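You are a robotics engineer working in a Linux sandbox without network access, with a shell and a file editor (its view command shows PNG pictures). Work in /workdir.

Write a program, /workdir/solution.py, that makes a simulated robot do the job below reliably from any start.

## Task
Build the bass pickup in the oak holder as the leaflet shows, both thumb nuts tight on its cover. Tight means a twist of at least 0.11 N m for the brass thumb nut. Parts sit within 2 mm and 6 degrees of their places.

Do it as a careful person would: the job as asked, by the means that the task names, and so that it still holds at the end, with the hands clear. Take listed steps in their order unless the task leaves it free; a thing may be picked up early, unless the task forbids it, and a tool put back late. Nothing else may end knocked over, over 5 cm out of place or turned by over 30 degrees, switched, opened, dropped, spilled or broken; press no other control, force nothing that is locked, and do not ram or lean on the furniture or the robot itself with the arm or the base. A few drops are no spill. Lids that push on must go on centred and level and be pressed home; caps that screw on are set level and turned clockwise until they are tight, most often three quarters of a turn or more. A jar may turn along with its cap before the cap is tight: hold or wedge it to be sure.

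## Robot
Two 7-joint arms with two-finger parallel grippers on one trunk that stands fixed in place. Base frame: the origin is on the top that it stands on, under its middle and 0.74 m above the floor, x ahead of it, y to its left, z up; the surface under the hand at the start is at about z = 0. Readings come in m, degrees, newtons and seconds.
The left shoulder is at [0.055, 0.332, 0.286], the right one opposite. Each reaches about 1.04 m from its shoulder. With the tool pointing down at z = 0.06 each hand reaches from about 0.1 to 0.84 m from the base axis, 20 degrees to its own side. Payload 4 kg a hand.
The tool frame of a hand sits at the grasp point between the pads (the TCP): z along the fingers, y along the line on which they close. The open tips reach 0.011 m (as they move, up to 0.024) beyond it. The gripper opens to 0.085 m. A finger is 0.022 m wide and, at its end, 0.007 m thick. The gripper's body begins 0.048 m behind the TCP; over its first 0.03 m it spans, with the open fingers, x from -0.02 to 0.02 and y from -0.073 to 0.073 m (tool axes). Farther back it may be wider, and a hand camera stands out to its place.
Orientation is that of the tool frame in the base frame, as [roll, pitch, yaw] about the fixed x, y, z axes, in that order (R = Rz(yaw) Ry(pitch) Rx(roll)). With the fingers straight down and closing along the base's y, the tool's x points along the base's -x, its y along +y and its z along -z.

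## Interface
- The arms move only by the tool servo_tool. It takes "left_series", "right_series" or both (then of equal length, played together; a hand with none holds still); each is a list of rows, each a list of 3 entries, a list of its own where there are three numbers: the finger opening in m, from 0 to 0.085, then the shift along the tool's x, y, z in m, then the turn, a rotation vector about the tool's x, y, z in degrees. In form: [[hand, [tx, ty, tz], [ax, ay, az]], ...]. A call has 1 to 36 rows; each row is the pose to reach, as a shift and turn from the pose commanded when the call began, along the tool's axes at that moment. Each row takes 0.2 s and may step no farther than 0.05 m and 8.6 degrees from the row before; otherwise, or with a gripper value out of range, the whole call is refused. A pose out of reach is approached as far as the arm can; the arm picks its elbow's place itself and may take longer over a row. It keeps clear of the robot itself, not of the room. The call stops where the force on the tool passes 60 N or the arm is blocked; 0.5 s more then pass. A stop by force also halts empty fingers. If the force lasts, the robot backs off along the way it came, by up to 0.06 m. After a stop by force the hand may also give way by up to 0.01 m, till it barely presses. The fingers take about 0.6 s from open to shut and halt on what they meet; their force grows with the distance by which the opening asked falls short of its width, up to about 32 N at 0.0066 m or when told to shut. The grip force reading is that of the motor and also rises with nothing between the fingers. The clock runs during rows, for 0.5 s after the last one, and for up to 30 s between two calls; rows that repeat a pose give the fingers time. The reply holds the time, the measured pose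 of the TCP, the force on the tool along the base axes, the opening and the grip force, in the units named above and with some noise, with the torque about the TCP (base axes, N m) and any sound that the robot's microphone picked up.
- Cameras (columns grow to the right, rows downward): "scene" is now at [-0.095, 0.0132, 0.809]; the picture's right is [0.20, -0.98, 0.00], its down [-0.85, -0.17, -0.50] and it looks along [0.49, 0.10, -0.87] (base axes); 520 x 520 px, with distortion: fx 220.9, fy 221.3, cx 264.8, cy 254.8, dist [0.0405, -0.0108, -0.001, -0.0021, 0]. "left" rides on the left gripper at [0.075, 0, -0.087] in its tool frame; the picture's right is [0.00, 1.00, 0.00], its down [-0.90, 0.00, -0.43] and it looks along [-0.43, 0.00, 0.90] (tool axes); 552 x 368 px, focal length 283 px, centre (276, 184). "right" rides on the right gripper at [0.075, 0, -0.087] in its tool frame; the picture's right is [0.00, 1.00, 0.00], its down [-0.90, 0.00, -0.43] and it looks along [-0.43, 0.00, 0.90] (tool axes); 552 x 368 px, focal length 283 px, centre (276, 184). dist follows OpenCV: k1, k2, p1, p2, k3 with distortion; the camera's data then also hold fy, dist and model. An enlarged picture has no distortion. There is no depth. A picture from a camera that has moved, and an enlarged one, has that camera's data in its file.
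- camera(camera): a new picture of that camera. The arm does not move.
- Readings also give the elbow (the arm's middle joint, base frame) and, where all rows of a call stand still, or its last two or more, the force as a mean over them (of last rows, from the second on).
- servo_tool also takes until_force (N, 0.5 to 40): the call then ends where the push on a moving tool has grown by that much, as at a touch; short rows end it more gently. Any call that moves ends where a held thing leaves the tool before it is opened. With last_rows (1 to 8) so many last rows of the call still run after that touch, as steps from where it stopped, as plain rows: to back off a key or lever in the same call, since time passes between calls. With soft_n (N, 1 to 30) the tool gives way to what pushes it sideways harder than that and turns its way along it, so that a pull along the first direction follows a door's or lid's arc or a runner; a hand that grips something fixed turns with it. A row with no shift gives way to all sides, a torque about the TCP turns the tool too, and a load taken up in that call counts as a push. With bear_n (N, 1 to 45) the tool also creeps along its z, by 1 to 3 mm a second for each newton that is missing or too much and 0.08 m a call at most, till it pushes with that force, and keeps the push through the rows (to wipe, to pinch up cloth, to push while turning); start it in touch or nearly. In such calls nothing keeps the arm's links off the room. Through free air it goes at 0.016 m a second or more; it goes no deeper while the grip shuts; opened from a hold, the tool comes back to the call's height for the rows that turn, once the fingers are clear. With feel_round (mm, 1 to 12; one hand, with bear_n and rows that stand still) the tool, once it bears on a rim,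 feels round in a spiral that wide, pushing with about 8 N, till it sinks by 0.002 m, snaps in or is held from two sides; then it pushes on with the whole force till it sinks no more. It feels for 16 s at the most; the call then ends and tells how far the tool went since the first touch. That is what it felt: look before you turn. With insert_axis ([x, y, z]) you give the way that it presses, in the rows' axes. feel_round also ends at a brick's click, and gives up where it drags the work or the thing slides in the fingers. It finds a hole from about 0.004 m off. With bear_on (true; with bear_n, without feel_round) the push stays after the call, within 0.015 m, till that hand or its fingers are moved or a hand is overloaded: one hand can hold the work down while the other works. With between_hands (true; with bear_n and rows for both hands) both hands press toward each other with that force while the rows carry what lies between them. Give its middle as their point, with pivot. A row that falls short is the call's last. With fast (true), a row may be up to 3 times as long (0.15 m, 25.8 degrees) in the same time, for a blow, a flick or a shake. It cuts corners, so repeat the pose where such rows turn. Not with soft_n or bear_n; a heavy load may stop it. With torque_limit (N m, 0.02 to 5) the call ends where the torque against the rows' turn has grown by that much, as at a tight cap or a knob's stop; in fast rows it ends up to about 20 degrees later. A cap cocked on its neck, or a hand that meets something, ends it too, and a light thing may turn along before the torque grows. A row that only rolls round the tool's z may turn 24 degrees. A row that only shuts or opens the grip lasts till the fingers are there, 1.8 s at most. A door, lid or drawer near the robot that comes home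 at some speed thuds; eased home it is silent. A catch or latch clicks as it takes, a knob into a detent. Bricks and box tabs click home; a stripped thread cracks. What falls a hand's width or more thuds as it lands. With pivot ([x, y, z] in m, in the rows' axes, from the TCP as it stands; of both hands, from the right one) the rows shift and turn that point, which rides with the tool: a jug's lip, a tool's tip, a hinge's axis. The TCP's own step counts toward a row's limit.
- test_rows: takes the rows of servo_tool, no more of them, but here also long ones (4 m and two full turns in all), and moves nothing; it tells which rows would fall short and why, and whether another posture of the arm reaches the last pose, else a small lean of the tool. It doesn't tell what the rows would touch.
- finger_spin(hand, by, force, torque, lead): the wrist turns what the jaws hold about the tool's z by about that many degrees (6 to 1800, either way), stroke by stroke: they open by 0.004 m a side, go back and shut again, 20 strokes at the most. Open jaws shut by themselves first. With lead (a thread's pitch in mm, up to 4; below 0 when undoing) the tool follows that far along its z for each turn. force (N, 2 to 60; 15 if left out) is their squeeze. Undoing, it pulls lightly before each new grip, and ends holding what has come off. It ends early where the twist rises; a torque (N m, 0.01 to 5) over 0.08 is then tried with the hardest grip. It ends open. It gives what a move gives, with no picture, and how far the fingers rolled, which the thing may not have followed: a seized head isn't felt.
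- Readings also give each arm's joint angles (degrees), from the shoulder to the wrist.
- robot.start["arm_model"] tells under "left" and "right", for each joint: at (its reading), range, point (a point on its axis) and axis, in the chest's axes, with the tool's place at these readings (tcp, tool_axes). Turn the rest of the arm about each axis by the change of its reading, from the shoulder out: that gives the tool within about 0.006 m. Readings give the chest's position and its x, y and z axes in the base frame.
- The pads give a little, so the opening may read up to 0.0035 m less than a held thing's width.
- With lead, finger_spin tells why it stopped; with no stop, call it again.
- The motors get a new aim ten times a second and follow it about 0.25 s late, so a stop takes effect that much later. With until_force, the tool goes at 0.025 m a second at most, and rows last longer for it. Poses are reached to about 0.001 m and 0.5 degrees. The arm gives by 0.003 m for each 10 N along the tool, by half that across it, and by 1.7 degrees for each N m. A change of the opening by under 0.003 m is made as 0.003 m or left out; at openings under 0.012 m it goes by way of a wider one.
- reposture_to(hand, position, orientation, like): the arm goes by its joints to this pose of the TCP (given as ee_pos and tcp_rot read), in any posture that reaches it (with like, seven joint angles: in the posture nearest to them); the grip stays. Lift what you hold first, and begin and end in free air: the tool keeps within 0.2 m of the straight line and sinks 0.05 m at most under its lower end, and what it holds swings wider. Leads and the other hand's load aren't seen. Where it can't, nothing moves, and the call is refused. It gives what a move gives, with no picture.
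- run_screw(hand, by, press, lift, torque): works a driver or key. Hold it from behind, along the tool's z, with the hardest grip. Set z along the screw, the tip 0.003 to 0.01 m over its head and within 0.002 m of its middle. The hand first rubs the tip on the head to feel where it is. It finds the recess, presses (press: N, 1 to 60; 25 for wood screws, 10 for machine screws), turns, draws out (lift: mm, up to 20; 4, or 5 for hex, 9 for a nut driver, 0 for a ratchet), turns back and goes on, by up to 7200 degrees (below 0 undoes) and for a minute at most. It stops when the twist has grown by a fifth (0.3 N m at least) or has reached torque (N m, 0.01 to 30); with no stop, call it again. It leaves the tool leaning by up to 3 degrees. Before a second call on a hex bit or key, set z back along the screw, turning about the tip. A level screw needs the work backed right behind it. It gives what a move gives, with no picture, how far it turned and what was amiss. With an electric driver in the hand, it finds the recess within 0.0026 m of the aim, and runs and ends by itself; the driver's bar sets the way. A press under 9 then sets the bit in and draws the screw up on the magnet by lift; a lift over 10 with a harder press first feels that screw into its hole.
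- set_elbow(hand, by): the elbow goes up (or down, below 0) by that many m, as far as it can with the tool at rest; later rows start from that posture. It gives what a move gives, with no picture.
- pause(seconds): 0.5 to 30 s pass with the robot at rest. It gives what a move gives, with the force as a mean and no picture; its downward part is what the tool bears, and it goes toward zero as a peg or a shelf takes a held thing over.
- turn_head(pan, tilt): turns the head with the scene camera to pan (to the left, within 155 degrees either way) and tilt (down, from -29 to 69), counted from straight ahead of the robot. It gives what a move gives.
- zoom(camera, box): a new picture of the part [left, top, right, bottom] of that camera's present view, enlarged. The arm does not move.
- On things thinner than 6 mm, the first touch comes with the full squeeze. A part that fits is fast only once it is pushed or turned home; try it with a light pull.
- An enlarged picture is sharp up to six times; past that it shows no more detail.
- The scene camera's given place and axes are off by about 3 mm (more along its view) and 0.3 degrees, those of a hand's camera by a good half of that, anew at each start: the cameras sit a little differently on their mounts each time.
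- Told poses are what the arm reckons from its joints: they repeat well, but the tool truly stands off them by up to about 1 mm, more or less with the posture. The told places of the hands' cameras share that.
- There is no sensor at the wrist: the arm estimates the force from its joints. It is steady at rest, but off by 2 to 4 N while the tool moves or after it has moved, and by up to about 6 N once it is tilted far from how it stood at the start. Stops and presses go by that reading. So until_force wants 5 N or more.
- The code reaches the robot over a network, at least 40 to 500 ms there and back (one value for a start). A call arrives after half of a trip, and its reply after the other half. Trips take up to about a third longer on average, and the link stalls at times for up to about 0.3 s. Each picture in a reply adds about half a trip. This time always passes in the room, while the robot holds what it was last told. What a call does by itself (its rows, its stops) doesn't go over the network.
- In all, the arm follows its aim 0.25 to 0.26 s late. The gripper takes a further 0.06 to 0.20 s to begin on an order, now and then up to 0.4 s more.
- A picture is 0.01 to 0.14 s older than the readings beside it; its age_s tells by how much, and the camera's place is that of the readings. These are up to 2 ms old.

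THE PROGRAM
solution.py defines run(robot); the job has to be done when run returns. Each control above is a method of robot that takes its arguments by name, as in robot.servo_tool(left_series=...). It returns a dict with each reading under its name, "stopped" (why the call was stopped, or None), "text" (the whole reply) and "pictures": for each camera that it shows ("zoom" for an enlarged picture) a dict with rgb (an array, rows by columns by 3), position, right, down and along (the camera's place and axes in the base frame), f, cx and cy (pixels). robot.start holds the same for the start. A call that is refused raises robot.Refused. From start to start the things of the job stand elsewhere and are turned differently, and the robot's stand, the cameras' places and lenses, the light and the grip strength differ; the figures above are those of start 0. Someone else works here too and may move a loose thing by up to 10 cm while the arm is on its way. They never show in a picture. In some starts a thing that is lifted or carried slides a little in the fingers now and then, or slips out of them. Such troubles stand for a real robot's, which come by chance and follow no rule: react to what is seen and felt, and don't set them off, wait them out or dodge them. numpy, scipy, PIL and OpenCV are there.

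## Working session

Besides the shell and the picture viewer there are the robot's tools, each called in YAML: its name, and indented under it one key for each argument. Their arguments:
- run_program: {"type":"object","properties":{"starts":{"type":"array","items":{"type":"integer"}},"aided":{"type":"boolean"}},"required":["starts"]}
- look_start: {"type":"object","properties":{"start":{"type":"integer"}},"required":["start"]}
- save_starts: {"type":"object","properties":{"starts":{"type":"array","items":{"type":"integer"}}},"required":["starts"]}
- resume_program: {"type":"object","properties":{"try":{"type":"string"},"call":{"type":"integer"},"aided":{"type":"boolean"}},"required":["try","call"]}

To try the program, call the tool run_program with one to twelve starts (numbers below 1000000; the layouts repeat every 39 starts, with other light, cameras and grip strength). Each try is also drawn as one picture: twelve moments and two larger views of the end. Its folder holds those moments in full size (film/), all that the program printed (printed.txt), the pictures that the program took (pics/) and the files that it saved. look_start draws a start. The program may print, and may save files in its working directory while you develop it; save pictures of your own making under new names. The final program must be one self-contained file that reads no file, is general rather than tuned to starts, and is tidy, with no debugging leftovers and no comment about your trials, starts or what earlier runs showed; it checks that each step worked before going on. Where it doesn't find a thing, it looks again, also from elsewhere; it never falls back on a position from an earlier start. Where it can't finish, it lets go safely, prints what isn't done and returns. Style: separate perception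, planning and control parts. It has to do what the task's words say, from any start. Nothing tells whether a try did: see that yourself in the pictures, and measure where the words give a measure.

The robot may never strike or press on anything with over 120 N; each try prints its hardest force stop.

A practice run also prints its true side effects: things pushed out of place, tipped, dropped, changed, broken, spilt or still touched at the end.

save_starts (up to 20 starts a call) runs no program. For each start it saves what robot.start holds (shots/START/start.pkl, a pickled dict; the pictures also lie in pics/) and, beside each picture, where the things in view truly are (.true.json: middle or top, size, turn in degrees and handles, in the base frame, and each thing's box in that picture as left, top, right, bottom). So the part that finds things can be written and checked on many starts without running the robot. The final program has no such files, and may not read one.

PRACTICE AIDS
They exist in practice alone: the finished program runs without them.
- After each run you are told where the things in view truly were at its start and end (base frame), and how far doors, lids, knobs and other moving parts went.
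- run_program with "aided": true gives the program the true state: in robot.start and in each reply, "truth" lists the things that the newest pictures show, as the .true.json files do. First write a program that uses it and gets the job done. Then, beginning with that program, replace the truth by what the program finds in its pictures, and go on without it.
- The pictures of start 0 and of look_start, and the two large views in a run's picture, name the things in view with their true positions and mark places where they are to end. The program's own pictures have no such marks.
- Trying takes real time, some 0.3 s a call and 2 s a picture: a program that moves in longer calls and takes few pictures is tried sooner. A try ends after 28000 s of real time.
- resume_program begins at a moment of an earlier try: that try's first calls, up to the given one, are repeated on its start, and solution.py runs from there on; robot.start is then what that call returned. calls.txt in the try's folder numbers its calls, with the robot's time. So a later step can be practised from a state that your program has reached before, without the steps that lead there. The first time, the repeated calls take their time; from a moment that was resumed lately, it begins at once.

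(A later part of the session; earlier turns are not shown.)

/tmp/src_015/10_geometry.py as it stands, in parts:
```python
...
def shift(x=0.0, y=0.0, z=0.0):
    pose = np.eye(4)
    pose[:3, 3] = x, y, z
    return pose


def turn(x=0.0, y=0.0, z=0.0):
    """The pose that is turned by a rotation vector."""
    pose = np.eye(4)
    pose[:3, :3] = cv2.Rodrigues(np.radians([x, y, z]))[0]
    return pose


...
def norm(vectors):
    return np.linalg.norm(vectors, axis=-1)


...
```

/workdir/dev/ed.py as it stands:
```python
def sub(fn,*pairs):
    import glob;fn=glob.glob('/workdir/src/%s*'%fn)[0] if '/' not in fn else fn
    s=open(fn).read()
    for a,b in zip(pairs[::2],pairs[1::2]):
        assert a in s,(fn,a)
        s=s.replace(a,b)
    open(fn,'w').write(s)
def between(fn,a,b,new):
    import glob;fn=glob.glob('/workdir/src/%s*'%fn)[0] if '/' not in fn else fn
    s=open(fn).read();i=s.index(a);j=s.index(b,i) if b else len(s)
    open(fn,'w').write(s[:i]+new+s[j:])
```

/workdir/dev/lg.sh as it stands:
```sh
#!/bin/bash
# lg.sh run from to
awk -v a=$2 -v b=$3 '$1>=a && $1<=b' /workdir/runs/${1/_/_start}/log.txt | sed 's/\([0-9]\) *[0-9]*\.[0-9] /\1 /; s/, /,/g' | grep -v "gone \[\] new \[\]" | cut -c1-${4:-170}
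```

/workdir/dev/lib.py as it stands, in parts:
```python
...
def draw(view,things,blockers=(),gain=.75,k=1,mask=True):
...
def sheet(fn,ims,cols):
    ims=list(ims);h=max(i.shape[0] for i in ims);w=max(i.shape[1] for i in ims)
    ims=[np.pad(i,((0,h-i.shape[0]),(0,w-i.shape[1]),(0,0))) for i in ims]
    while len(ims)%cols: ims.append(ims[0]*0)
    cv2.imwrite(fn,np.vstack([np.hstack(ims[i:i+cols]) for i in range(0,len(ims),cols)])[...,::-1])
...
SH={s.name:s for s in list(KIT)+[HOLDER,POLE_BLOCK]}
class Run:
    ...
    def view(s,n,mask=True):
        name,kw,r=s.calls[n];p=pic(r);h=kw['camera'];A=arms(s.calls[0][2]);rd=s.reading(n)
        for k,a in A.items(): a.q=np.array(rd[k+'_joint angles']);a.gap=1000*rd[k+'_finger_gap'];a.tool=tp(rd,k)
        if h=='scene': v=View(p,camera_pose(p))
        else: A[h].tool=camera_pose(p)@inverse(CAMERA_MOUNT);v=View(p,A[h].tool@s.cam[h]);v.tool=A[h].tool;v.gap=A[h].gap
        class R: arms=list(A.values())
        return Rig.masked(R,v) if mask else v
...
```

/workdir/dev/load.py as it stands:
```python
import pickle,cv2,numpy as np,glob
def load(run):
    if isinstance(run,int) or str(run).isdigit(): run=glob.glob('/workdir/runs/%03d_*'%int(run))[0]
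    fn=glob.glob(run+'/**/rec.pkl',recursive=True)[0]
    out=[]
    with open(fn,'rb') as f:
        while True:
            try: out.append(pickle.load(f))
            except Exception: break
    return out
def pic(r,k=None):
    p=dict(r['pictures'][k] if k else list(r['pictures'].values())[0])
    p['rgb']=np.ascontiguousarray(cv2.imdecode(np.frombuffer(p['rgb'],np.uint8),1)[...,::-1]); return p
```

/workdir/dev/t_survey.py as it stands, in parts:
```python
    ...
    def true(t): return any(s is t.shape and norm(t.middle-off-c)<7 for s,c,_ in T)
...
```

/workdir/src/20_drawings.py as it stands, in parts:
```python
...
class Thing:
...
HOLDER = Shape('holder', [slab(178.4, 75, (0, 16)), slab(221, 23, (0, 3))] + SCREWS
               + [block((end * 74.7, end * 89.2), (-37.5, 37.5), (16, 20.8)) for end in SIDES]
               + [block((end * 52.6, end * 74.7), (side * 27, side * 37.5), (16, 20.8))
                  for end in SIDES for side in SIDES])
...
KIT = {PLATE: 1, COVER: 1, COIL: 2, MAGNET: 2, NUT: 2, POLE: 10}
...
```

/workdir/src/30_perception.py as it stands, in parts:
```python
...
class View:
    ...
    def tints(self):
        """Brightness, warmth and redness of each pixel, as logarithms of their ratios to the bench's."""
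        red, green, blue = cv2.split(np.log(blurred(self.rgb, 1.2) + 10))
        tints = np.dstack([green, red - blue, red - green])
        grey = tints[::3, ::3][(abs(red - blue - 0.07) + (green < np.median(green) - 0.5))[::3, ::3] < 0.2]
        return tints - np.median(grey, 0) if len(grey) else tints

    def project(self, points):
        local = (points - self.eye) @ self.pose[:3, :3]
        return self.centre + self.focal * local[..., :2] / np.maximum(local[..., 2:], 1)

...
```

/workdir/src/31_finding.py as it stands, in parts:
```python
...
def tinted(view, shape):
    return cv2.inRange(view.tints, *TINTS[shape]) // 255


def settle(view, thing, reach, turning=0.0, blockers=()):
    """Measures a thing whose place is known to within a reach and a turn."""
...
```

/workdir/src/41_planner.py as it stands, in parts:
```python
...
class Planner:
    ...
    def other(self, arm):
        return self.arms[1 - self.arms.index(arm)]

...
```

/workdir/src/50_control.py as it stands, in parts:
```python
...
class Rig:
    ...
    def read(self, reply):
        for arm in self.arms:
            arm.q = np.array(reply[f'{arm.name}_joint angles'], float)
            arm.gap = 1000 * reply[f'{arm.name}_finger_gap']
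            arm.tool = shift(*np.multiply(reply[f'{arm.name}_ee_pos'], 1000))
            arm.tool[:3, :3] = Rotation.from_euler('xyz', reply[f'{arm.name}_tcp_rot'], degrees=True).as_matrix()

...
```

```bash
cd /workdir; grep -n "near pole 4 done" runs/017_start1/log.txt; n=$(grep "near pole 4 done" runs/017_start1/log.txt | awk '{print $1}'); dev/lg.sh 017_1 $n $((n+40)) 190; echo; n=$(grep "near pole 4 done" runs/017_start3/log.txt | awk '{print $1}'); dev/lg.sh 017_3 $n $((n+30)) 190;
```

```text
286: 287  56.1 attempt == near pole 4 done
 287 register s0.45 d=[0.5,-0.0,0.4,0.0,0.0,-0.1]
 287 inspect True [-0.0,-0.1,-0.4,0.1,-0.1,0.0] s0.89
 287 remeasure near pole 4 off=[0.1,-0.1,-0.0,0.0,0.0,0.0]
 287 attempt == near pole 4 done
 287 fetching [pole@[159.6,261.3,9.5] h0 up1.00 s0.85,Move(right [163.7,262.4,32.8] tilt-10 yaw15 gap25 c6.3)]
 289 fetching [pole@[159.2,261.1,9.5] h-0 up1.00 s0.80,Move(right [163.2,262.2,32.8] tilt-10 yaw15 gap25 c5.3)]
 291 lower -0.7 err [ 0.2 -0.1] z 32.1
 293 bring [near pole 5] -> None
 293 setting_down Move(right [158.1,257.4,32.9] tilt-10 yaw0 gap21 c4.5)
 295 lower 1.4 err [0.3 0.3] z 32.3
 298 attempt == near pole 5 open
 298 fetching [pole@[154.0,257.6,6.9] h0 up1.00 s1.00,Move(right [158.1,258.6,30.3] tilt-10 yaw15 gap25 c5.9)]
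 300 fetching [pole@[153.8,257.8,9.5] h-0 up1.00 s0.75,Move(right [157.9,258.9,32.8] tilt-10 yaw15 gap25 c5.8)]
 302 lower -0.8 err [-0.4  0.3] z 32.0
 304 bring [near pole 5] -> None
 304 setting_down Move(right [158.1,257.4,32.9] tilt-10 yaw0 gap21 c4.5)
 306 lower 2.0 err [-0.1  0.3] z 32.9
 309 attempt == near pole 5 open
 309 fetching [pole@[153.8,257.7,7.5] h0 up1.00 s1.00,Move(right [157.8,258.8,30.8] tilt-10 yaw15 gap25 c5.9)]
 311 fetching [pole@[153.9,258.0,9.5] h-0 up1.00 s0.72,Move(right [158.0,259.0,32.8] tilt-10 yaw15 gap25 c5.8)]
 313 lower -0.2 err [-0.2  0.4] z 32.6
 315 bring [near pole 5] -> None
 315 setting_down Move(right [158.1,257.4,32.9] tilt-10 yaw0 gap21 c4.5)
 317 lower 1.5 err [-0.1  0.1] z 32.4
 320 attempt == near pole 5 open
 320 fetching [pole@[153.8,257.7,7.1] h0 up1.00 s1.00,Move(right [157.8,258.8,30.4] tilt-10 yaw15 gap25 c5.9)]
 322 fetching [pole@[153.7,257.9,9.5] h-0 up1.00 s0.78,Move(right [157.8,259.0,32.8] tilt-10 yaw15 gap25 c5.8)]
 324 lower -0.2 err [-0.4  0.1] z 32.6
 326 bring [near pole 5] -> None
 326 setting_down Move(right [158.1,257.4,32.9] tilt-10 yaw0 gap21 c4.5)

 314 register s0.35 d=[-0.2,-0.0,-0.1,0.0,-0.0,0.0]
 314 inspect True [0.0,0.3,0.4,-0.2,0.1,-0.0] s0.99
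 314 remeasure near pole 4 off=[0.3,0.3,0.0,-0.0,0.0,-0.0]
 314 attempt == near pole 4 done
 314 fetching [pole@[286.1,487.0,9.5] h-0 up1.00 s0.96,Move(right [286.1,474.9,30.0] tilt-30 yaw-90 gap25 c7.7)]
 316 fetching [pole@[283.9,489.0,9.5] h0 up1.00 s0.91,Move(right [283.9,476.8,30.0] tilt-30 yaw-90 gap25 c6.7)]
 318 lower -0.3 err [-0.3 -0. ] z 29.7
 320 bring [near pole 5] -> None
 320 setting_down Move(right [180.9,287.4,30.0] tilt-30 yaw-60 gap21 c2.0)
 322 lower 1.5 err [-0.3  0.5] z 29.5
 325 attempt == near pole 5 open
 325 fetching [pole@[174.7,297.5,7.0] h-60 up1.00 s1.00,Move(right [176.8,293.9,30.4] tilt-10 yaw-60 gap25 c5.1)]
 327 fetching [pole@[174.3,298.7,9.5] h1 up1.00 s0.74,Move(right [176.4,295.1,32.8] tilt-10 yaw-59 gap25 c4.8)]
 329 lower -0.2 err [-0.1  0. ] z 32.6
 331 bring [near pole 5] -> None
 331 setting_down Move(right [177.0,294.3,32.9] tilt-10 yaw-60 gap21 c2.7)
 332 lower 1.9 err [-0.1  0.6] z 32.8
 335 attempt == near pole 5 open
 335 fetching [pole@[175.1,297.6,7.6] h-60 up1.00 s1.00,Move(right [177.2,294.0,31.0] tilt-10 yaw-60 gap25 c4.6)]
 336 fetching [pole@[174.9,298.3,9.5] h0 up1.00 s0.74,Move(right [177.0,294.7,32.8] tilt-10 yaw-60 gap25 c4.7)]
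 338 lower -0.6 err [-0.1  0.3] z 32.2
 340 bring [near pole 5] -> None
 340 setting_down Move(right [177.0,294.3,32.9] tilt-10 yaw-60 gap21 c2.7)
 341 lower 1.7 err [-0.2  0.5] z 32.6
 344 attempt == near pole 5 open
 344 fetching [pole@[174.7,298.1,7.7] h-60 up1.00 s1.00,Move(right [176.8,294.5,31.1] tilt-10 yaw-60 gap25 c4.7)]
```

```bash
cd /workdir; export OMP_NUM_THREADS=1; python3 - <<'E'
exec(open('/workdir/dev/lib.py').read())
ims=[]
for rn in('017_10','017_11'):
    R=Run(rn);z=[n for n,c in R.calls.items() if c[0]=='zoom' and c[1]['camera']=='scene'];print(z)
    v=R.view(z[1]);c=np.array([334,77 if rn=='017_10' else 277,16.])
    s=settle(v,Thing(HOLDER,shift(*c[:2])@turn(z=90)),15,2);u=v.project(s.middle).astype(int)
    print(s.support,s.middle,np.percentile(v.tints[u[1]-8:u[1]+8,u[0]-25:u[0]+25].reshape(-1,3),[10,50,90],axis=0).round(2).tolist())
    ims+=[draw(v,[s]),np.dstack([tinted(v,HOLDER)*255]*3)]
sheet('pics/s0.png',ims,4)
E
```

```text
[8, 9, 10, 11, 12, 13, 14]
0.4062030659305986 [334.   67.6  10.5] [[-0.29, 0.55, 0.24], [-0.15, 0.57, 0.25], [-0.11, 0.59, 0.27]]
[9, 10, 11, 12, 13, 14]
0.2984938240864523 [336.5 275.   10.6] [[-0.41, 0.58, 0.25], [-0.31, 0.6, 0.26], [-0.2, 0.63, 0.29]]
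```

View /workdir/pics/s0.png

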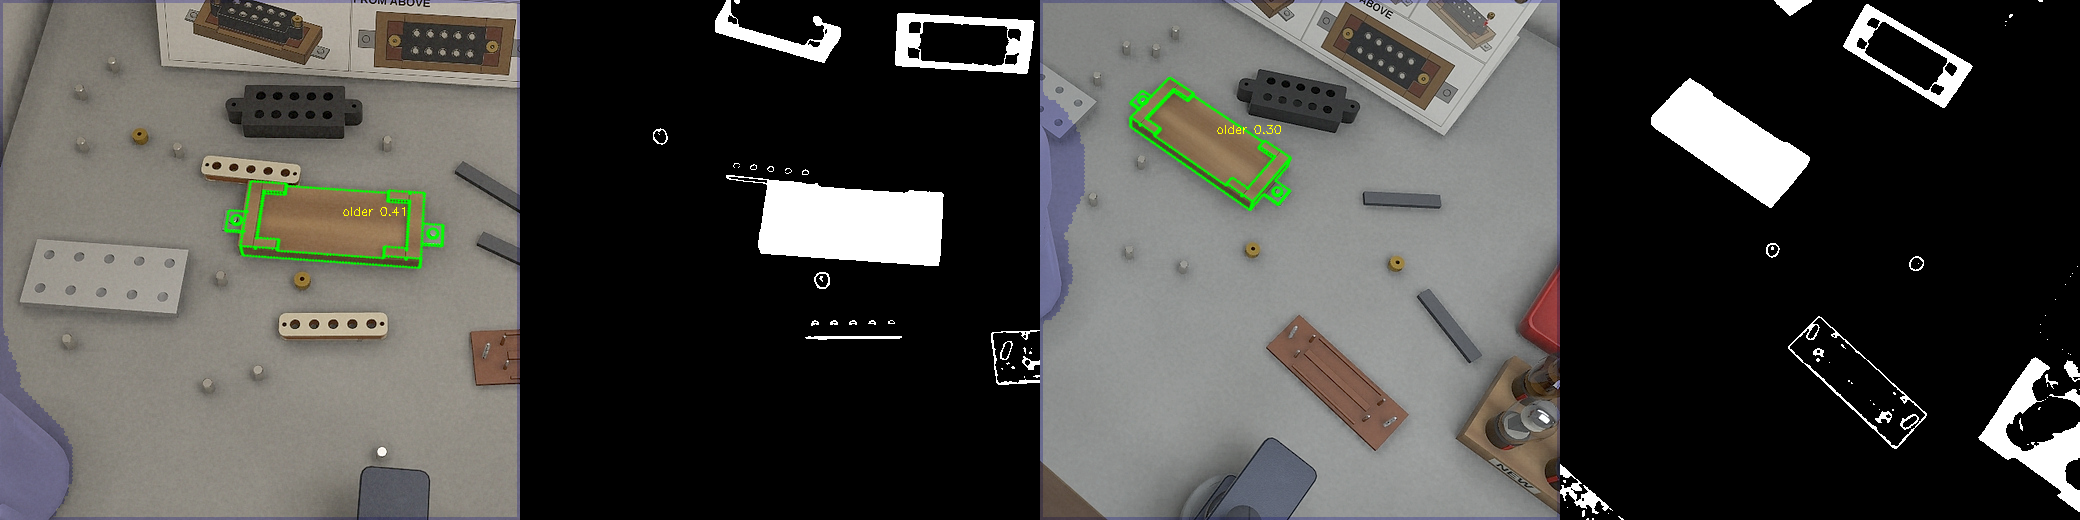

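```bash
cd /workdir; grep -E "SETBACK|setting_down" runs/017_start13/log.txt | cut -c1-130 | awk '{k=$4$5$6; if(k!=p)print; p=k}' | head -40; dev/lg.sh 017_13 585 622 150 | head -30; grep -n "stopped" runs/017_start13/calls.txt | head -5; echo; grep -E "SETBACK|setting_down" runs/017_start9/log.txt | cut -c1-130| awk '{k=$4$5$6; if(k!=p)print; p=k}' | head -20
```

```text
 263  62.6 !! SETBACK near pole 3 the pole has gone from its place
 269  65.3 setting_down Move(right [18.3, 211.0, 31.8] tilt-20 yaw-60 gap21 c5.6)
 286  70.4 setting_down Move(right [182.6, 298.0, 31.8] tilt-20 yaw0 gap21 c0.3)
 299  74.2 setting_down Move(right [177.9, 300.1, 32.9] tilt-10 yaw30 gap21 c3.1)
 492 117.5 !! SETBACK near pole 3 the pole has gone from its place
 498 119.7 setting_down Move(right [177.9, 300.1, 32.9] tilt-10 yaw30 gap21 c3.1)
 595 138.3 !! SETBACK near pole 3 the pole has slipped out of the fingers
 605 141.5 setting_down Move(right [264.6, 171.9, 30.0] tilt-30 yaw-30 gap21 c2.2)
 617 143.0 !! SETBACK near pole 3 the right arm was stopped on its way
 585 bring [near pole 3] -> None
 585 setting_down Move(right [177.9,300.1,32.9] tilt-10 yaw30 gap21 c3.2)
 586 lower 1.8 err [-0.3  0.3] z 32.7
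 589 attempt == near pole 3 open
 589 fetching [pole@[173.9,298.1,7.4] h30 up1.00 s1.00,Move(right [177.5,300.2,30.7] tilt-10 yaw30 gap25 c5.2)]
 590 fetching [pole@[174.3,298.6,9.5] h0 up1.00 s0.82,Move(right [177.9,300.7,32.8] tilt-10 yaw30 gap25 c5.2)]
 592 lower 0.2 err [-0.2 -0.1] z 33.0
 594 bring [near pole 3] -> None
 594 setting_down Move(right [177.9,300.1,32.9] tilt-10 yaw30 gap21 c3.1)
 595 lower 14.8 err [-0.1 -0.1] z 45.7
 595 !! SETBACK near pole 3 the pole has slipped out of the fingers
 599 look_at [[174.1,297.8,20.0],210] -> view
 599 attempt == near pole 3 open
 599 fetching [pole@[422.0,399.7,9.5] h-0 up1.00 s0.98,Move(right [425.1,388.0,30.0] tilt-30 yaw-75 gap25 c7.1)]
 601 fetching [pole@[421.8,399.7,9.5] h-0 up1.00 s1.08,Move(right [424.9,388.0,30.0] tilt-30 yaw-75 gap25 c6.4)]
 603 lower -0.5 err [-0.1 -0.8] z 29.5
 605 bring [near pole 3] -> None
 605 setting_down Move(right [264.6,171.9,30.0] tilt-30 yaw-30 gap21 c2.2)
 607 lower 2.3 err [0.1 0.6] z 30.3
 610 attempt == near pole 3 open
 610 fetching [pole@[254.1,178.5,9.8] h-30 up1.00 s1.00,Move(right [254.1,178.5,33.5] tilt0 yaw-15 gap25 c1.1)]
 612 fetching [pole@[254.6,178.0,9.5] h0 up1.00 s0.74,Move(right [254.6,178.0,33.2] tilt0 yaw-15 gap25 c0.6)]
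 614 lower -0.0 err [0.4 0.2] z 33.2
 617 !! SETBACK near pole 3 the right arm was stopped on its way
 617 !! SETBACK near pole 3 the pole has slipped out of the fingers
 620 look_at [[267.4,160.7,20.0],210] -> view
 620 observe gone [] new ['pole@[263.7,159.2,4.7] h52 up0.00 s0.52']
 620 attempt == near pole 3 open

  53  29.5 !! SETBACK far magnet the magnet has slipped out of the fingers
 266  59.1 setting_down Move(right [198.0, 74.0, 32.9] tilt-10 yaw-30 gap21 c0.6)
 296  65.4 !! SETBACK near pole 4 the pole has gone from its place
 310  71.1 setting_down Move(right [180.9, 291.9, 31.8] tilt-20 yaw-30 gap21 c1.1)
 317  72.4 !! SETBACK near pole 4 the pole has gone from its place
 323  75.7 setting_down Move(right [37.7, 193.5, 32.9] tilt-10 yaw-30 gap21 c4.5)
```

```bash
cd /workdir; cat > dev/stats.py <<'E'
import glob,re,sys,collections,numpy as np
ins=collections.defaultdict(list);held=collections.defaultdict(list);reg=[];insp=collections.defaultdict(list);hs=collections.defaultdict(list)
for d in sorted(sum((glob.glob('/workdir/runs/%s_start*'%a) for a in sys.argv[1:]),[])):
    low=[];H=[]
    for l in open(d+'/log.txt'):
        w=l.split()
        if w[2]=='bring': low=[]
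        if w[2]=='lower': low.append(float(w[3]))
        if w[2]=='held': H.append((eval(l[l.index('['):l.index(']')+1]),float(w[-1][1:])))
        if w[2]=='register': reg.append(float(w[3][1:]))
        if w[2]=='insert':
            k=re.sub(r'(far|near|left|right) | \d','',' '.join(w[3:-1]));ins[k].append((len(low),low[-1],w[-1],d[-7:].split('start')[-1]+':'+w[0]))
            held[k]+=[h[0] for h in H];hs[k]+=[h[1] for h in H];H=[]
        if w[2]=='inspect': last=(w[3],eval(l[l.index('['):l.index(']')+1]),float(w[-1][1:]),d.split('start')[-1]+':'+w[0]);insp['all'].append(last)
np.set_printoptions(precision=2,suppress=True)
for k,v in ins.items():
    print(k.ljust(10),len(v),'end',np.percentile([x[1] for x in v],[0,50,100]),'retries',[(x[3],x[0],x[2][0]) for x in v if x[0]>2][:14])
    print('     held mean',np.mean(held[k],0),'sd',np.std(held[k],0),'s',np.percentile(hs[k],[0,5,50]))
print('register',np.percentile(reg,[0,2,10,50]),'low',sum(r<=.3 for r in reg),len(reg))
print('inspect',len(insp['all']),[x[1:] for x in insp['all'] if x[0]=='False'][:12])
E
python3 dev/stats.py 017
```

```text
base plate 10 end [0.5 0.9 2.2] retries []
     held mean [-0.21 -0.03  0.16 -0.04  0.13  0.  ] sd [0.57 0.14 0.42 0.27 0.42 0.14] s [0.42 0.42 0.57]
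magnet     17 end [-0.1  0.4  1.7] retries [('2:63', 5, 'T')]
     held mean [-0.15 -0.    0.01  0.    0.27  0.01] sd [0.43 0.03 0.22 0.   0.45 0.1 ] s [0.78 0.83 0.98]
coil       14 end [-0.1   0.45  1.2 ] retries [('1:125', 4, 'T'), ('13:132', 10, 'T')]
     held mean [ 0.12  0.04  0.18  0.14 -0.1   0.  ] sd [0.35 0.09 0.29 0.26 0.14 0.07] s [0.54 0.57 0.6 ]
pole       56 end [-0.3  0.3  1.1] retries []
     held mean [ 0.19  0.03  0.14  0.02 -0.51  0.  ] sd [0.46 0.07 0.17 0.05 0.7  0.  ] s [0.55 0.59 0.81]
cover      2 end [0.   0.05 0.1 ] retries []
     held mean [ 0.28  0.03 -0.2   0.1   0.02  0.03] sd [0.24 0.04 0.37 0.12 0.18 0.04] s [0.6  0.61 0.66]
thumb nut  4 end [3.1  3.55 4.4 ] retries []
     held mean [-0.04  0.   -0.06  0.   -0.65  0.  ] sd [0.44 0.   0.13 0.   0.75 0.  ] s [0.6  0.62 0.67]
register [0.   0.28 0.34 0.47] low 17 335
inspect 110 [([-0.5, -0.1, 0.2, -1.6, 0.7, 0.2], 0.51, '1:45'), ([-0.0, 0.2, 2.0, 1.2, 0.1, 0.0], 0.4, '14:48'), ([-0.2, 0.3, 2.3, 1.6, 0.9, -0.3], 0.42, '14:50'), ([-0.0, 0.0, -3.5, -0.1, -0.0, -0.0], 0.39, '14:173'), ([0.0, -0.0, -3.0, 0.0, -0.0, -0.0], 0.0, '14:175'), ([0.9, 0.9, -1.6, -0.4, 0.5, 0.0], 0.7, '14:421'), ([1.0, 0.3, -2.6, -0.1, 0.6, -0.0], 0.64, '14:423'), ([0.0, 0.0, -4.0, -0.0, -0.0, -0.0], 0.0, '3:153'), ([0.0, 0.0, -3.0, -0.0, 0.0, 0.0], 0.0, '3:155'), ([0.0, 0.0, 3.5, 0.0, -0.0, -0.0], 0.0, '8:290'), ([-0.0, -0.0, -3.2, -0.0, -0.1, 0.0], 0.29, '8:292')]
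```

```bash
cd /workdir; dev/lg.sh 017_14 38 56 150; echo; dev/lg.sh 017_14 168 190 150 | grep -v remeas; echo; dev/lg.sh 017_14 414 428 150| grep -v remeas; echo; dev/lg.sh 017_3 148 170 150| grep -v remeas
```

```text
  38 held [0.1,-0.1,-0.2,-0.1,-0.2,0.1] s0.62
  38 register s0.86 d=[-0.7,-1.3,-0.1,0.0,0.0,-0.1]
  38 bring [base plate] -> Move(left [334.8,76.8,38.0] tilt-0 yaw-90 gap56 c0.1)
  40 lower -0.9 err [-0.2  0.4] z 45.9
  41 held [0.0,0.0,-0.1,0.0,-0.0,0.0] s0.58
  41 register s0.88 d=[0.0,-0.0,0.1,-0.0,0.0,-0.1]
  43 lower 0.8 err [ 0.1 -0.2] z 38.1
  43 insert base plate True
  46 attempt == base plate open
  48 register s0.49 d=[0.7,1.0,0.5,0.0,-0.0,0.0]
  48 inspect False [-0.0,0.2,2.0,1.2,0.1,0.0] s0.40
  50 register s0.54 d=[-0.5,-0.2,-0.1,-0.0,-0.0,0.0]
  50 inspect False [-0.2,0.3,2.3,1.6,0.9,-0.3] s0.42
  52 look_at [[334.8,76.8,16.6],210] -> view
  52 observe gone [] new ['pole@[353.0,262.3,4.7] h-84 up-0.00 s0.92']
  52 attempt == base plate open
  55 look_at [[92.6,356.7,8.0]] -> view

 169 lower 1.5 err [-0.  -0.3] z 32.2
 172 attempt == far pole 1 open
 173 register s0.43 d=[0.6,0.4,0.6,0.0,-0.0,-0.1]
 173 inspect False [-0.0,0.0,-3.5,-0.1,-0.0,-0.0] s0.39
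 175 register s0.48 d=[-0.8,-0.4,-0.5,-0.1,0.0,0.3]
 175 inspect False [0.0,-0.0,-3.0,0.0,-0.0,-0.0] s0.00
 177 look_at [[346.7,40.5,27.9],210] -> view
 177 observe gone [] new ['pole@[274.5,192.7,4.7] h-34 up-0.00 s0.49']
 177 attempt == far pole 1 open
 177 fetching [pole@[253.4,-2.7,9.5] h0 up1.00 s0.76,Move(right [253.4,-2.7,33.2] tilt0 yaw45 gap25 c0.8)]
 179 fetching [pole@[253.4,-2.8,9.5] h0 up1.00 s0.52,Move(right [253.4,-2.8,33.2] tilt0 yaw45 gap25 c0.6)]
 181 lower -0.6 err [-0.5  0. ] z 32.6
 185 held [0.2,0.1,0.2,0.1,-0.9,0.0] s0.65
 185 register s0.47 d=[0.1,0.2,-0.1,0.1,-0.0,-0.1]
 185 bring [far pole 1] -> Move(right [346.6,40.8,60.9] tilt-1 yaw90 gap13 c0.3)
 187 lower -0.5 err [0. 0.] z 78.4
 188 held [0.2,-0.0,0.2,0.1,-0.2,0.0] s0.94
 188 register s0.50 d=[-0.3,0.1,-0.3,-0.0,-0.0,-0.1]
 190 lower 1.1 err [0.2 0.4] z 66.0
 190 insert far pole 1 True

 414 spin False [335.7  13.4  73.9]
 415 lower -0.5 err [-0.1 -0.1] z 74.0
 416 spin True [334.3  14.1  74.2]
 417 lower -0.1 err [-0.4 -0.1] z 74.4
 418 spin True [334.1  13.7  74.1]
 418 attempt == right thumb nut open
 421 register s0.28 d=[0.0,-0.0,0.0,0.0,0.0,-0.0]
 421 inspect False [0.9,0.9,-1.6,-0.4,0.5,0.0] s0.70
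 423 register s0.28 d=[0.0,-0.0,0.0,0.0,0.0,-0.0]
 423 inspect False [1.0,0.3,-2.6,-0.1,0.6,-0.0] s0.64
 423 attempt == right thumb nut done
 425 register s0.36 d=[1.3,0.3,-0.6,-0.1,0.1,-0.0]
 427 lower 0.1 err [0.5 0.4] z 74.1
 428 spin True [334.4  13.9  73.8]

 149 lower 2.3 err [-0.5  0. ] z 33.0
 152 attempt == far pole 2 open
 153 register s0.49 d=[-0.4,-0.1,1.3,-0.0,0.0,0.3]
 153 inspect False [0.0,0.0,-4.0,-0.0,-0.0,-0.0] s0.00
 155 register s0.50 d=[0.9,-0.4,-0.8,-0.0,0.0,-0.3]
 155 inspect False [0.0,0.0,-3.0,-0.0,0.0,0.0] s0.00
 157 look_at [[346.2,160.2,28.5],210] -> view
 157 attempt == far pole 2 open
 157 fetching [pole@[437.5,196.9,9.5] h-0 up1.00 s0.88,Move(left [437.5,196.9,33.2] tilt0 yaw-15 gap25 c1.3)]
 159 fetching [pole@[437.9,198.6,9.5] h-0 up1.00 s0.70,Move(left [437.9,198.6,33.2] tilt0 yaw-15 gap25 c0.8)]
 161 lower 0.3 err [-0.2 -0.1] z 33.5
 165 held [1.1,-0.1,0.5,-0.0,-1.9,-0.0] s0.69
 165 register s0.52 d=[-0.4,0.1,-0.2,0.0,-0.0,-0.1]
 165 bring [far pole 2] -> None
 165 setting_down Move(left [253.7,77.5,32.8] tilt-2 yaw-120 gap21 c1.5)
 167 lower 2.2 err [0.1 0.3] z 33.0
 170 attempt == far pole 2 open
 170 fetching [pole@[253.9,77.8,9.6] h-120 up1.00 s0.69,Move(left [253.9,77.8,33.4] tilt0 yaw-120 gap25 c1.7)]
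```

```bash
cd /workdir; cat dev/show.py; export OMP_NUM_THREADS=1; python3 dev/show.py 0.75 017_14:48,50,173,175,421,423 017_3:153,155 017_8:290,292
```

```text
exec(open('/workdir/dev/lib.py').read())
# show.py run:call,call ...   draws the noted fits on the pictures
ims=[];k=float(sys.argv[1])
for a in sys.argv[2:]:
    r,ns=a.split(':');R=Run(r)
    for n in map(int,ns.split(',')):
        v=R.view(n);th=[Thing(SH[kw['shape']],kw['pose'],kw['support']) for m,kw in R.fits if m==n and kw['shape'] in SH]
        im=draw(v,th,k=k,gain=.6);cv2.putText(im,f'{r}:{n}',(5,15),0,.5,(255,0,0),1);ims.append(im)
sheet('pics/s0.png',ims,3 if k<1.3 else 2)
```

View /workdir/pics/s0.png

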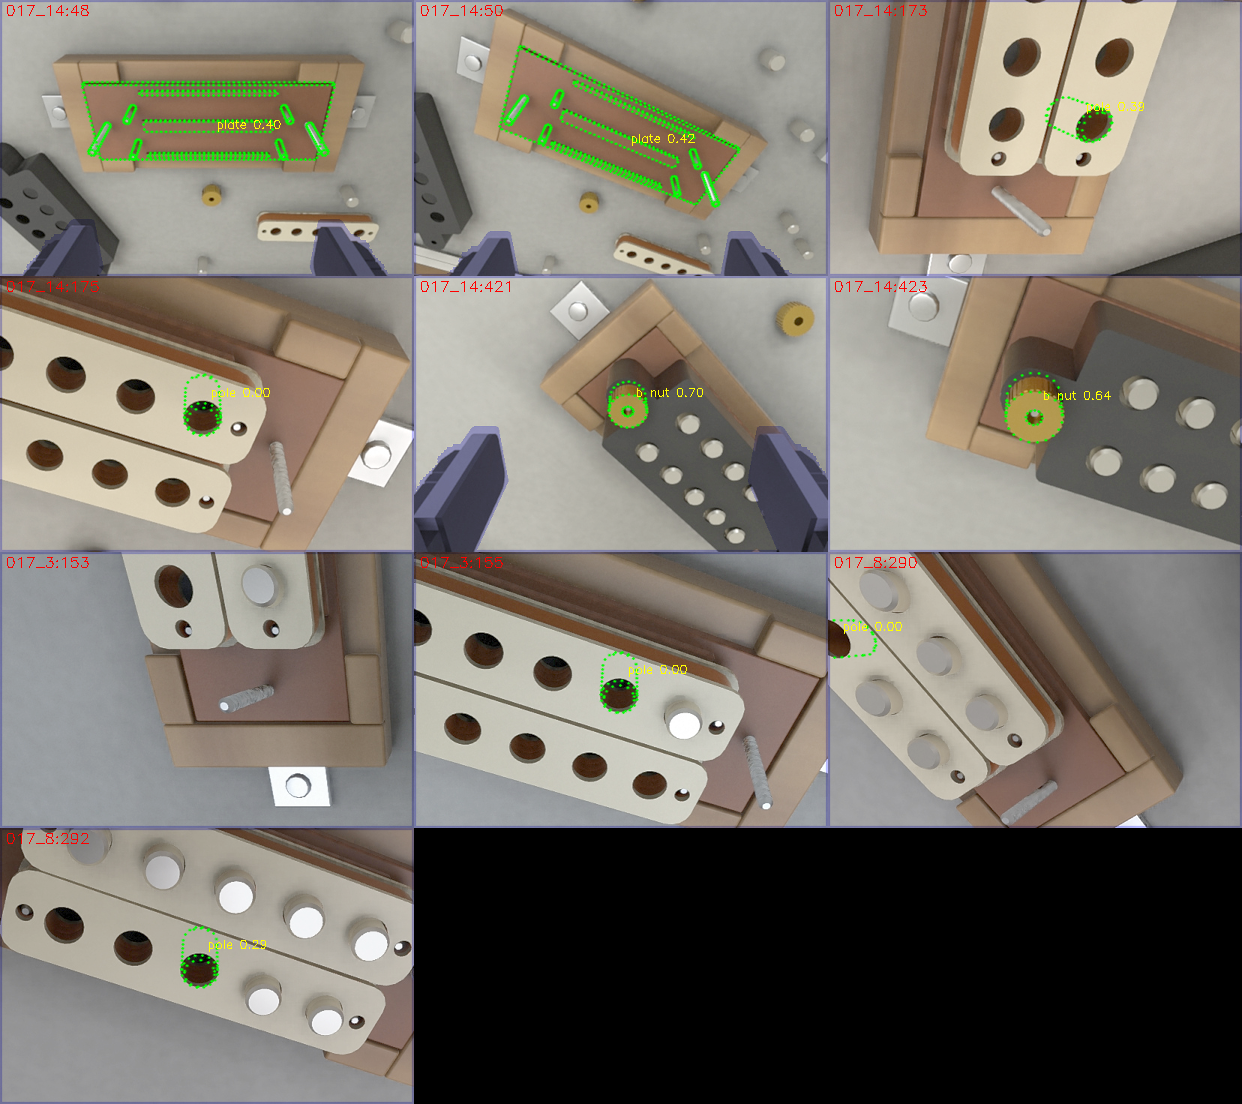

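```bash
cd /workdir; export OMP_NUM_THREADS=1; cat > dev/layouts.py <<'E'
exec(open('/workdir/dev/lib.py').read())
import json,glob,collections
TN={'pickup base plate':'base plate','bar magnet':'magnet','wound coil':'coil','steel pole':'pole','pickup cover':'cover','brass thumb nut':'thumb nut'}
raw=collections.defaultdict(list)
for s in range(39):
    for f in glob.glob(f'shots/{s}/**/*.true.json',recursive=True):
        j=json.load(open(f));raw[s]+=j if isinstance(j,list) else j['things']
for d in sorted(glob.glob('runs/0[1-9][1-9]_start*')+glob.glob('runs/0[2-9]0_start*')):
    s=int(d.split('start')[1])%39
    try: L=load(d)
    except Exception: continue
    for n,name,kw,r,t in L:
        if name=='servo_tool' and any(x and x[0][0]<.08 for x in (kw.get('left_series'),kw.get('right_series'))): break
        if n<27: raw[s]+=r.get('truth',[])
out={};other=collections.defaultdict(set)
for s in range(39):
    T=[]
    for t in raw[s]:
        c=np.array(t['centre'])*1000
        if not any(u['name']==t['name'] and (norm(np.array(u['centre'])*1000-c)<6 or t['name'] in TN and sum(w['name']==t['name'] for w in T)>=KIT[SH[TN[t['name']]]]) for u in T): T.append(t)
    ref=[np.array(t['centre'])*1000+d for t in T for nm,d in(('pole block',(75,-215,0)),('pickup leaflet',(-284,0,0)),('scrap tray',(-95,458,0))) if t['name']==nm]
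    h=ref[0][:2].round();out[s]=(h,[(TN[t['name']],np.array(t['centre'])*1000,t['yaw'],t['tilt']) for t in T if t['name'] in TN])
    for t in T:
        if t['name'] not in TN: other[t['name']].add((tuple((np.array(t['centre'])*1000-[*h,0]).round().astype(int).tolist()),tuple(t['size']),t['yaw']))
pickle.dump(out,open('dev/layouts.pkl','wb'))
print({s:(int(h[1]),len(p)) for s,(h,p) in out.items()})
if len(sys.argv)>1:
    for k,v in other.items(): print(k,len(v),sorted(v)[:6])
E
python3 dev/layouts.py 1
```

```text
Traceback (most recent call last):
  File "/workdir/dev/layouts.py", line 22, in <module>
    h=ref[0][:2].round();out[s]=(h,[(TN[t['name']],np.array(t['centre'])*1000,t['yaw'],t['tilt']) for t in T if t['name'] in TN])
      ~~~^^^
IndexError: list index out of range
```

```bash
cd /workdir; export OMP_NUM_THREADS=1; python3 - <<'E'
exec(open('/workdir/dev/ed.py').read())
sub('/workdir/dev/layouts.py',"    h=ref[0][:2].round();","    if not ref: print('no ref',s,len(T),{t['name'] for t in T if t['name'] not in TN});continue\n    h=ref[0][:2].round();")
E
python3 dev/layouts.py 1
```

```text
no ref 0 16 set()
no ref 1 18 set()
no ref 2 17 set()
no ref 5 16 set()
no ref 8 16 set()
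no ref 10 17 set()
no ref 12 17 set()
no ref 13 17 set()
no ref 15 18 set()
no ref 16 18 set()
no ref 17 16 set()
no ref 18 16 set()
no ref 22 16 set()
no ref 23 16 {'burnt valve', 'output valve'}
no ref 24 16 set()
no ref 25 16 set()
no ref 27 18 set()
no ref 31 16 set()
{3: (177, 17), 4: (515, 16), 6: (177, 18), 7: (277, 16), 9: (77, 17), 11: (277, 17), 14: (77, 18), 19: (110, 11), 20: (225, 13), 21: (77, 12), 26: (277, 11), 28: (65, 14), 29: (277, 11), 30: (77, 13), 32: (177, 15), 33: (293, 9), 34: (62, 13), 35: (177, 15), 36: (77, 14), 37: (138, 14), 38: (177, 15)}
pole block 8 [((-77, 217, 6), (0.152, 0.068, 0.011), -90.0), ((-76, 227, 6), (0.152, 0.068, 0.011), -90.0), ((-75, 215, 6), (0.152, 0.068, 0.011), -90.0), ((-74, 199, 6), (0.152, 0.068, 0.011), -90.0), ((-71, 204, 6), (0.152, 0.068, 0.011), -90.0), ((-71, 230, 6), (0.152, 0.068, 0.011), -90.0)]
pickup leaflet 7 [((270, 2, 133), (0.42, 0.193, 0.265), -92.0), ((274, 20, 133), (0.42, 0.193, 0.265), -92.0), ((275, 30, 133), (0.42, 0.193, 0.265), -93.0), ((280, 54, 133), (0.42, 0.193, 0.265), -90.0), ((284, 0, 133), (0.42, 0.193, 0.265), -93.0), ((284, 0, 133), (0.42, 0.193, 0.265), -90.0)]
burnt valve 10 [((-40, -426, 63), (0.039, 0.039, 0.107), -105.0), ((-38, -492, 63), (0.039, 0.039, 0.107), -55.0), ((-38, -428, 63), (0.039, 0.039, 0.107), -105.0), ((-37, -508, 63), (0.039, 0.039, 0.107), -55.0), ((-37, -444, 63), (0.039, 0.039, 0.107), -105.0), ((-34, -413, 63), (0.039, 0.039, 0.107), -105.0)]
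output valve 7 [((-94, -426, 63), (0.039, 0.039, 0.107), -62.0), ((-92, -492, 63), (0.039, 0.039, 0.107), -122.0), ((-92, -428, 63), (0.039, 0.039, 0.107), -62.0), ((-91, -508, 63), (0.039, 0.039, 0.107), -122.0), ((-91, -444, 63), (0.039, 0.039, 0.107), -62.0), ((-85, -411, 63), (0.039, 0.039, 0.107), -62.0)]
valve block 1 [((-65, -460, 12), (0.12, 0.104, 0.023), -90.0)]
scrap tray 3 [((95, -458, 15), (0.135, 0.15, 0.03), -90.0), ((96, -474, 15), (0.135, 0.15, 0.03), -90.0), ((102, -441, 15), (0.135, 0.15, 0.03), -90.0)]
```

```bash
cd /workdir; export OMP_NUM_THREADS=1; python3 - <<'E'
exec(open('/workdir/dev/ed.py').read())
between('/workdir/dev/layouts.py',"    if not ref:","out[s]=","""    ref=ref or [np.array([334,{0:77,1:77,2:77,5:177,8:477,10:77,12:277,13:77,15:77}.get(s,np.mean([t['centre'][1]*1000 for t in T if t['name'] in TN])-85)])]
    h=np.array([284 if s in(19,20) else 334,round((ref[0][1]-77)/100)*100+77]);""")
sub('/workdir/dev/layouts.py',"if n<27: raw","if n<27 or name=='zoom': raw","sorted(v)[:6]","sorted({(a,c) for a,b,c in v})[:14]")
E
grep -h survey runs/015_start5/log.txt | cut -c1-60; python3 dev/layouts.py 1
```

```text
  25  10.8 survey [334.6, 76.3, 0.8, 0.0, -0.0, 90.0] leafle
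{0: (77, 16), 1: (77, 18), 2: (77, 17), 3: (177, 17), 4: (477, 16), 5: (177, 16), 6: (177, 18), 7: (277, 16), 8: (477, 16), 9: (77, 17), 10: (77, 17), 11: (277, 17), 12: (277, 17), 13: (77, 17), 14: (77, 18), 15: (77, 18), 16: (77, 18), 17: (-23, 16), 18: (177, 16), 19: (77, 11), 20: (177, 13), 21: (77, 12), 22: (77, 16), 23: (277, 14), 24: (77, 16), 25: (77, 16), 26: (277, 11), 27: (577, 18), 28: (77, 14), 29: (277, 11), 30: (77, 13), 31: (77, 16), 32: (177, 15), 33: (277, 9), 34: (77, 13), 35: (177, 15), 36: (77, 14), 37: (177, 14), 38: (177, 15)}
pole block 3 [((-75, 165, 6), -90.0), ((-75, 215, 6), -90.0), ((-75, 265, 6), -90.0)]
pickup leaflet 13 [((270, 2, 133), -92.0), ((270, 38, 133), -90.0), ((274, 20, 133), -92.0), ((275, 30, 133), -93.0), ((277, 33, 133), -93.0), ((280, -39, 133), -89.0), ((280, -15, 133), -89.0), ((280, 54, 133), -90.0), ((283, 0, 133), -89.0), ((283, 16, 133), -90.0), ((284, 0, 133), -90.0), ((285, -12, 133), -90.0), ((286, 48, 133), -90.0)]
burnt valve 4 [((-38, -492, 63), -55.0), ((-38, -442, 63), -55.0), ((-38, -428, 63), -105.0), ((-38, -378, 63), -105.0)]
output valve 3 [((-92, -492, 63), -122.0), ((-92, -428, 63), -62.0), ((-92, -378, 63), -62.0)]
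valve block 1 [((-65, -460, 12), -90.0)]
scrap tray 2 [((95, -458, 15), -90.0), ((95, -408, 15), -90.0)]
```

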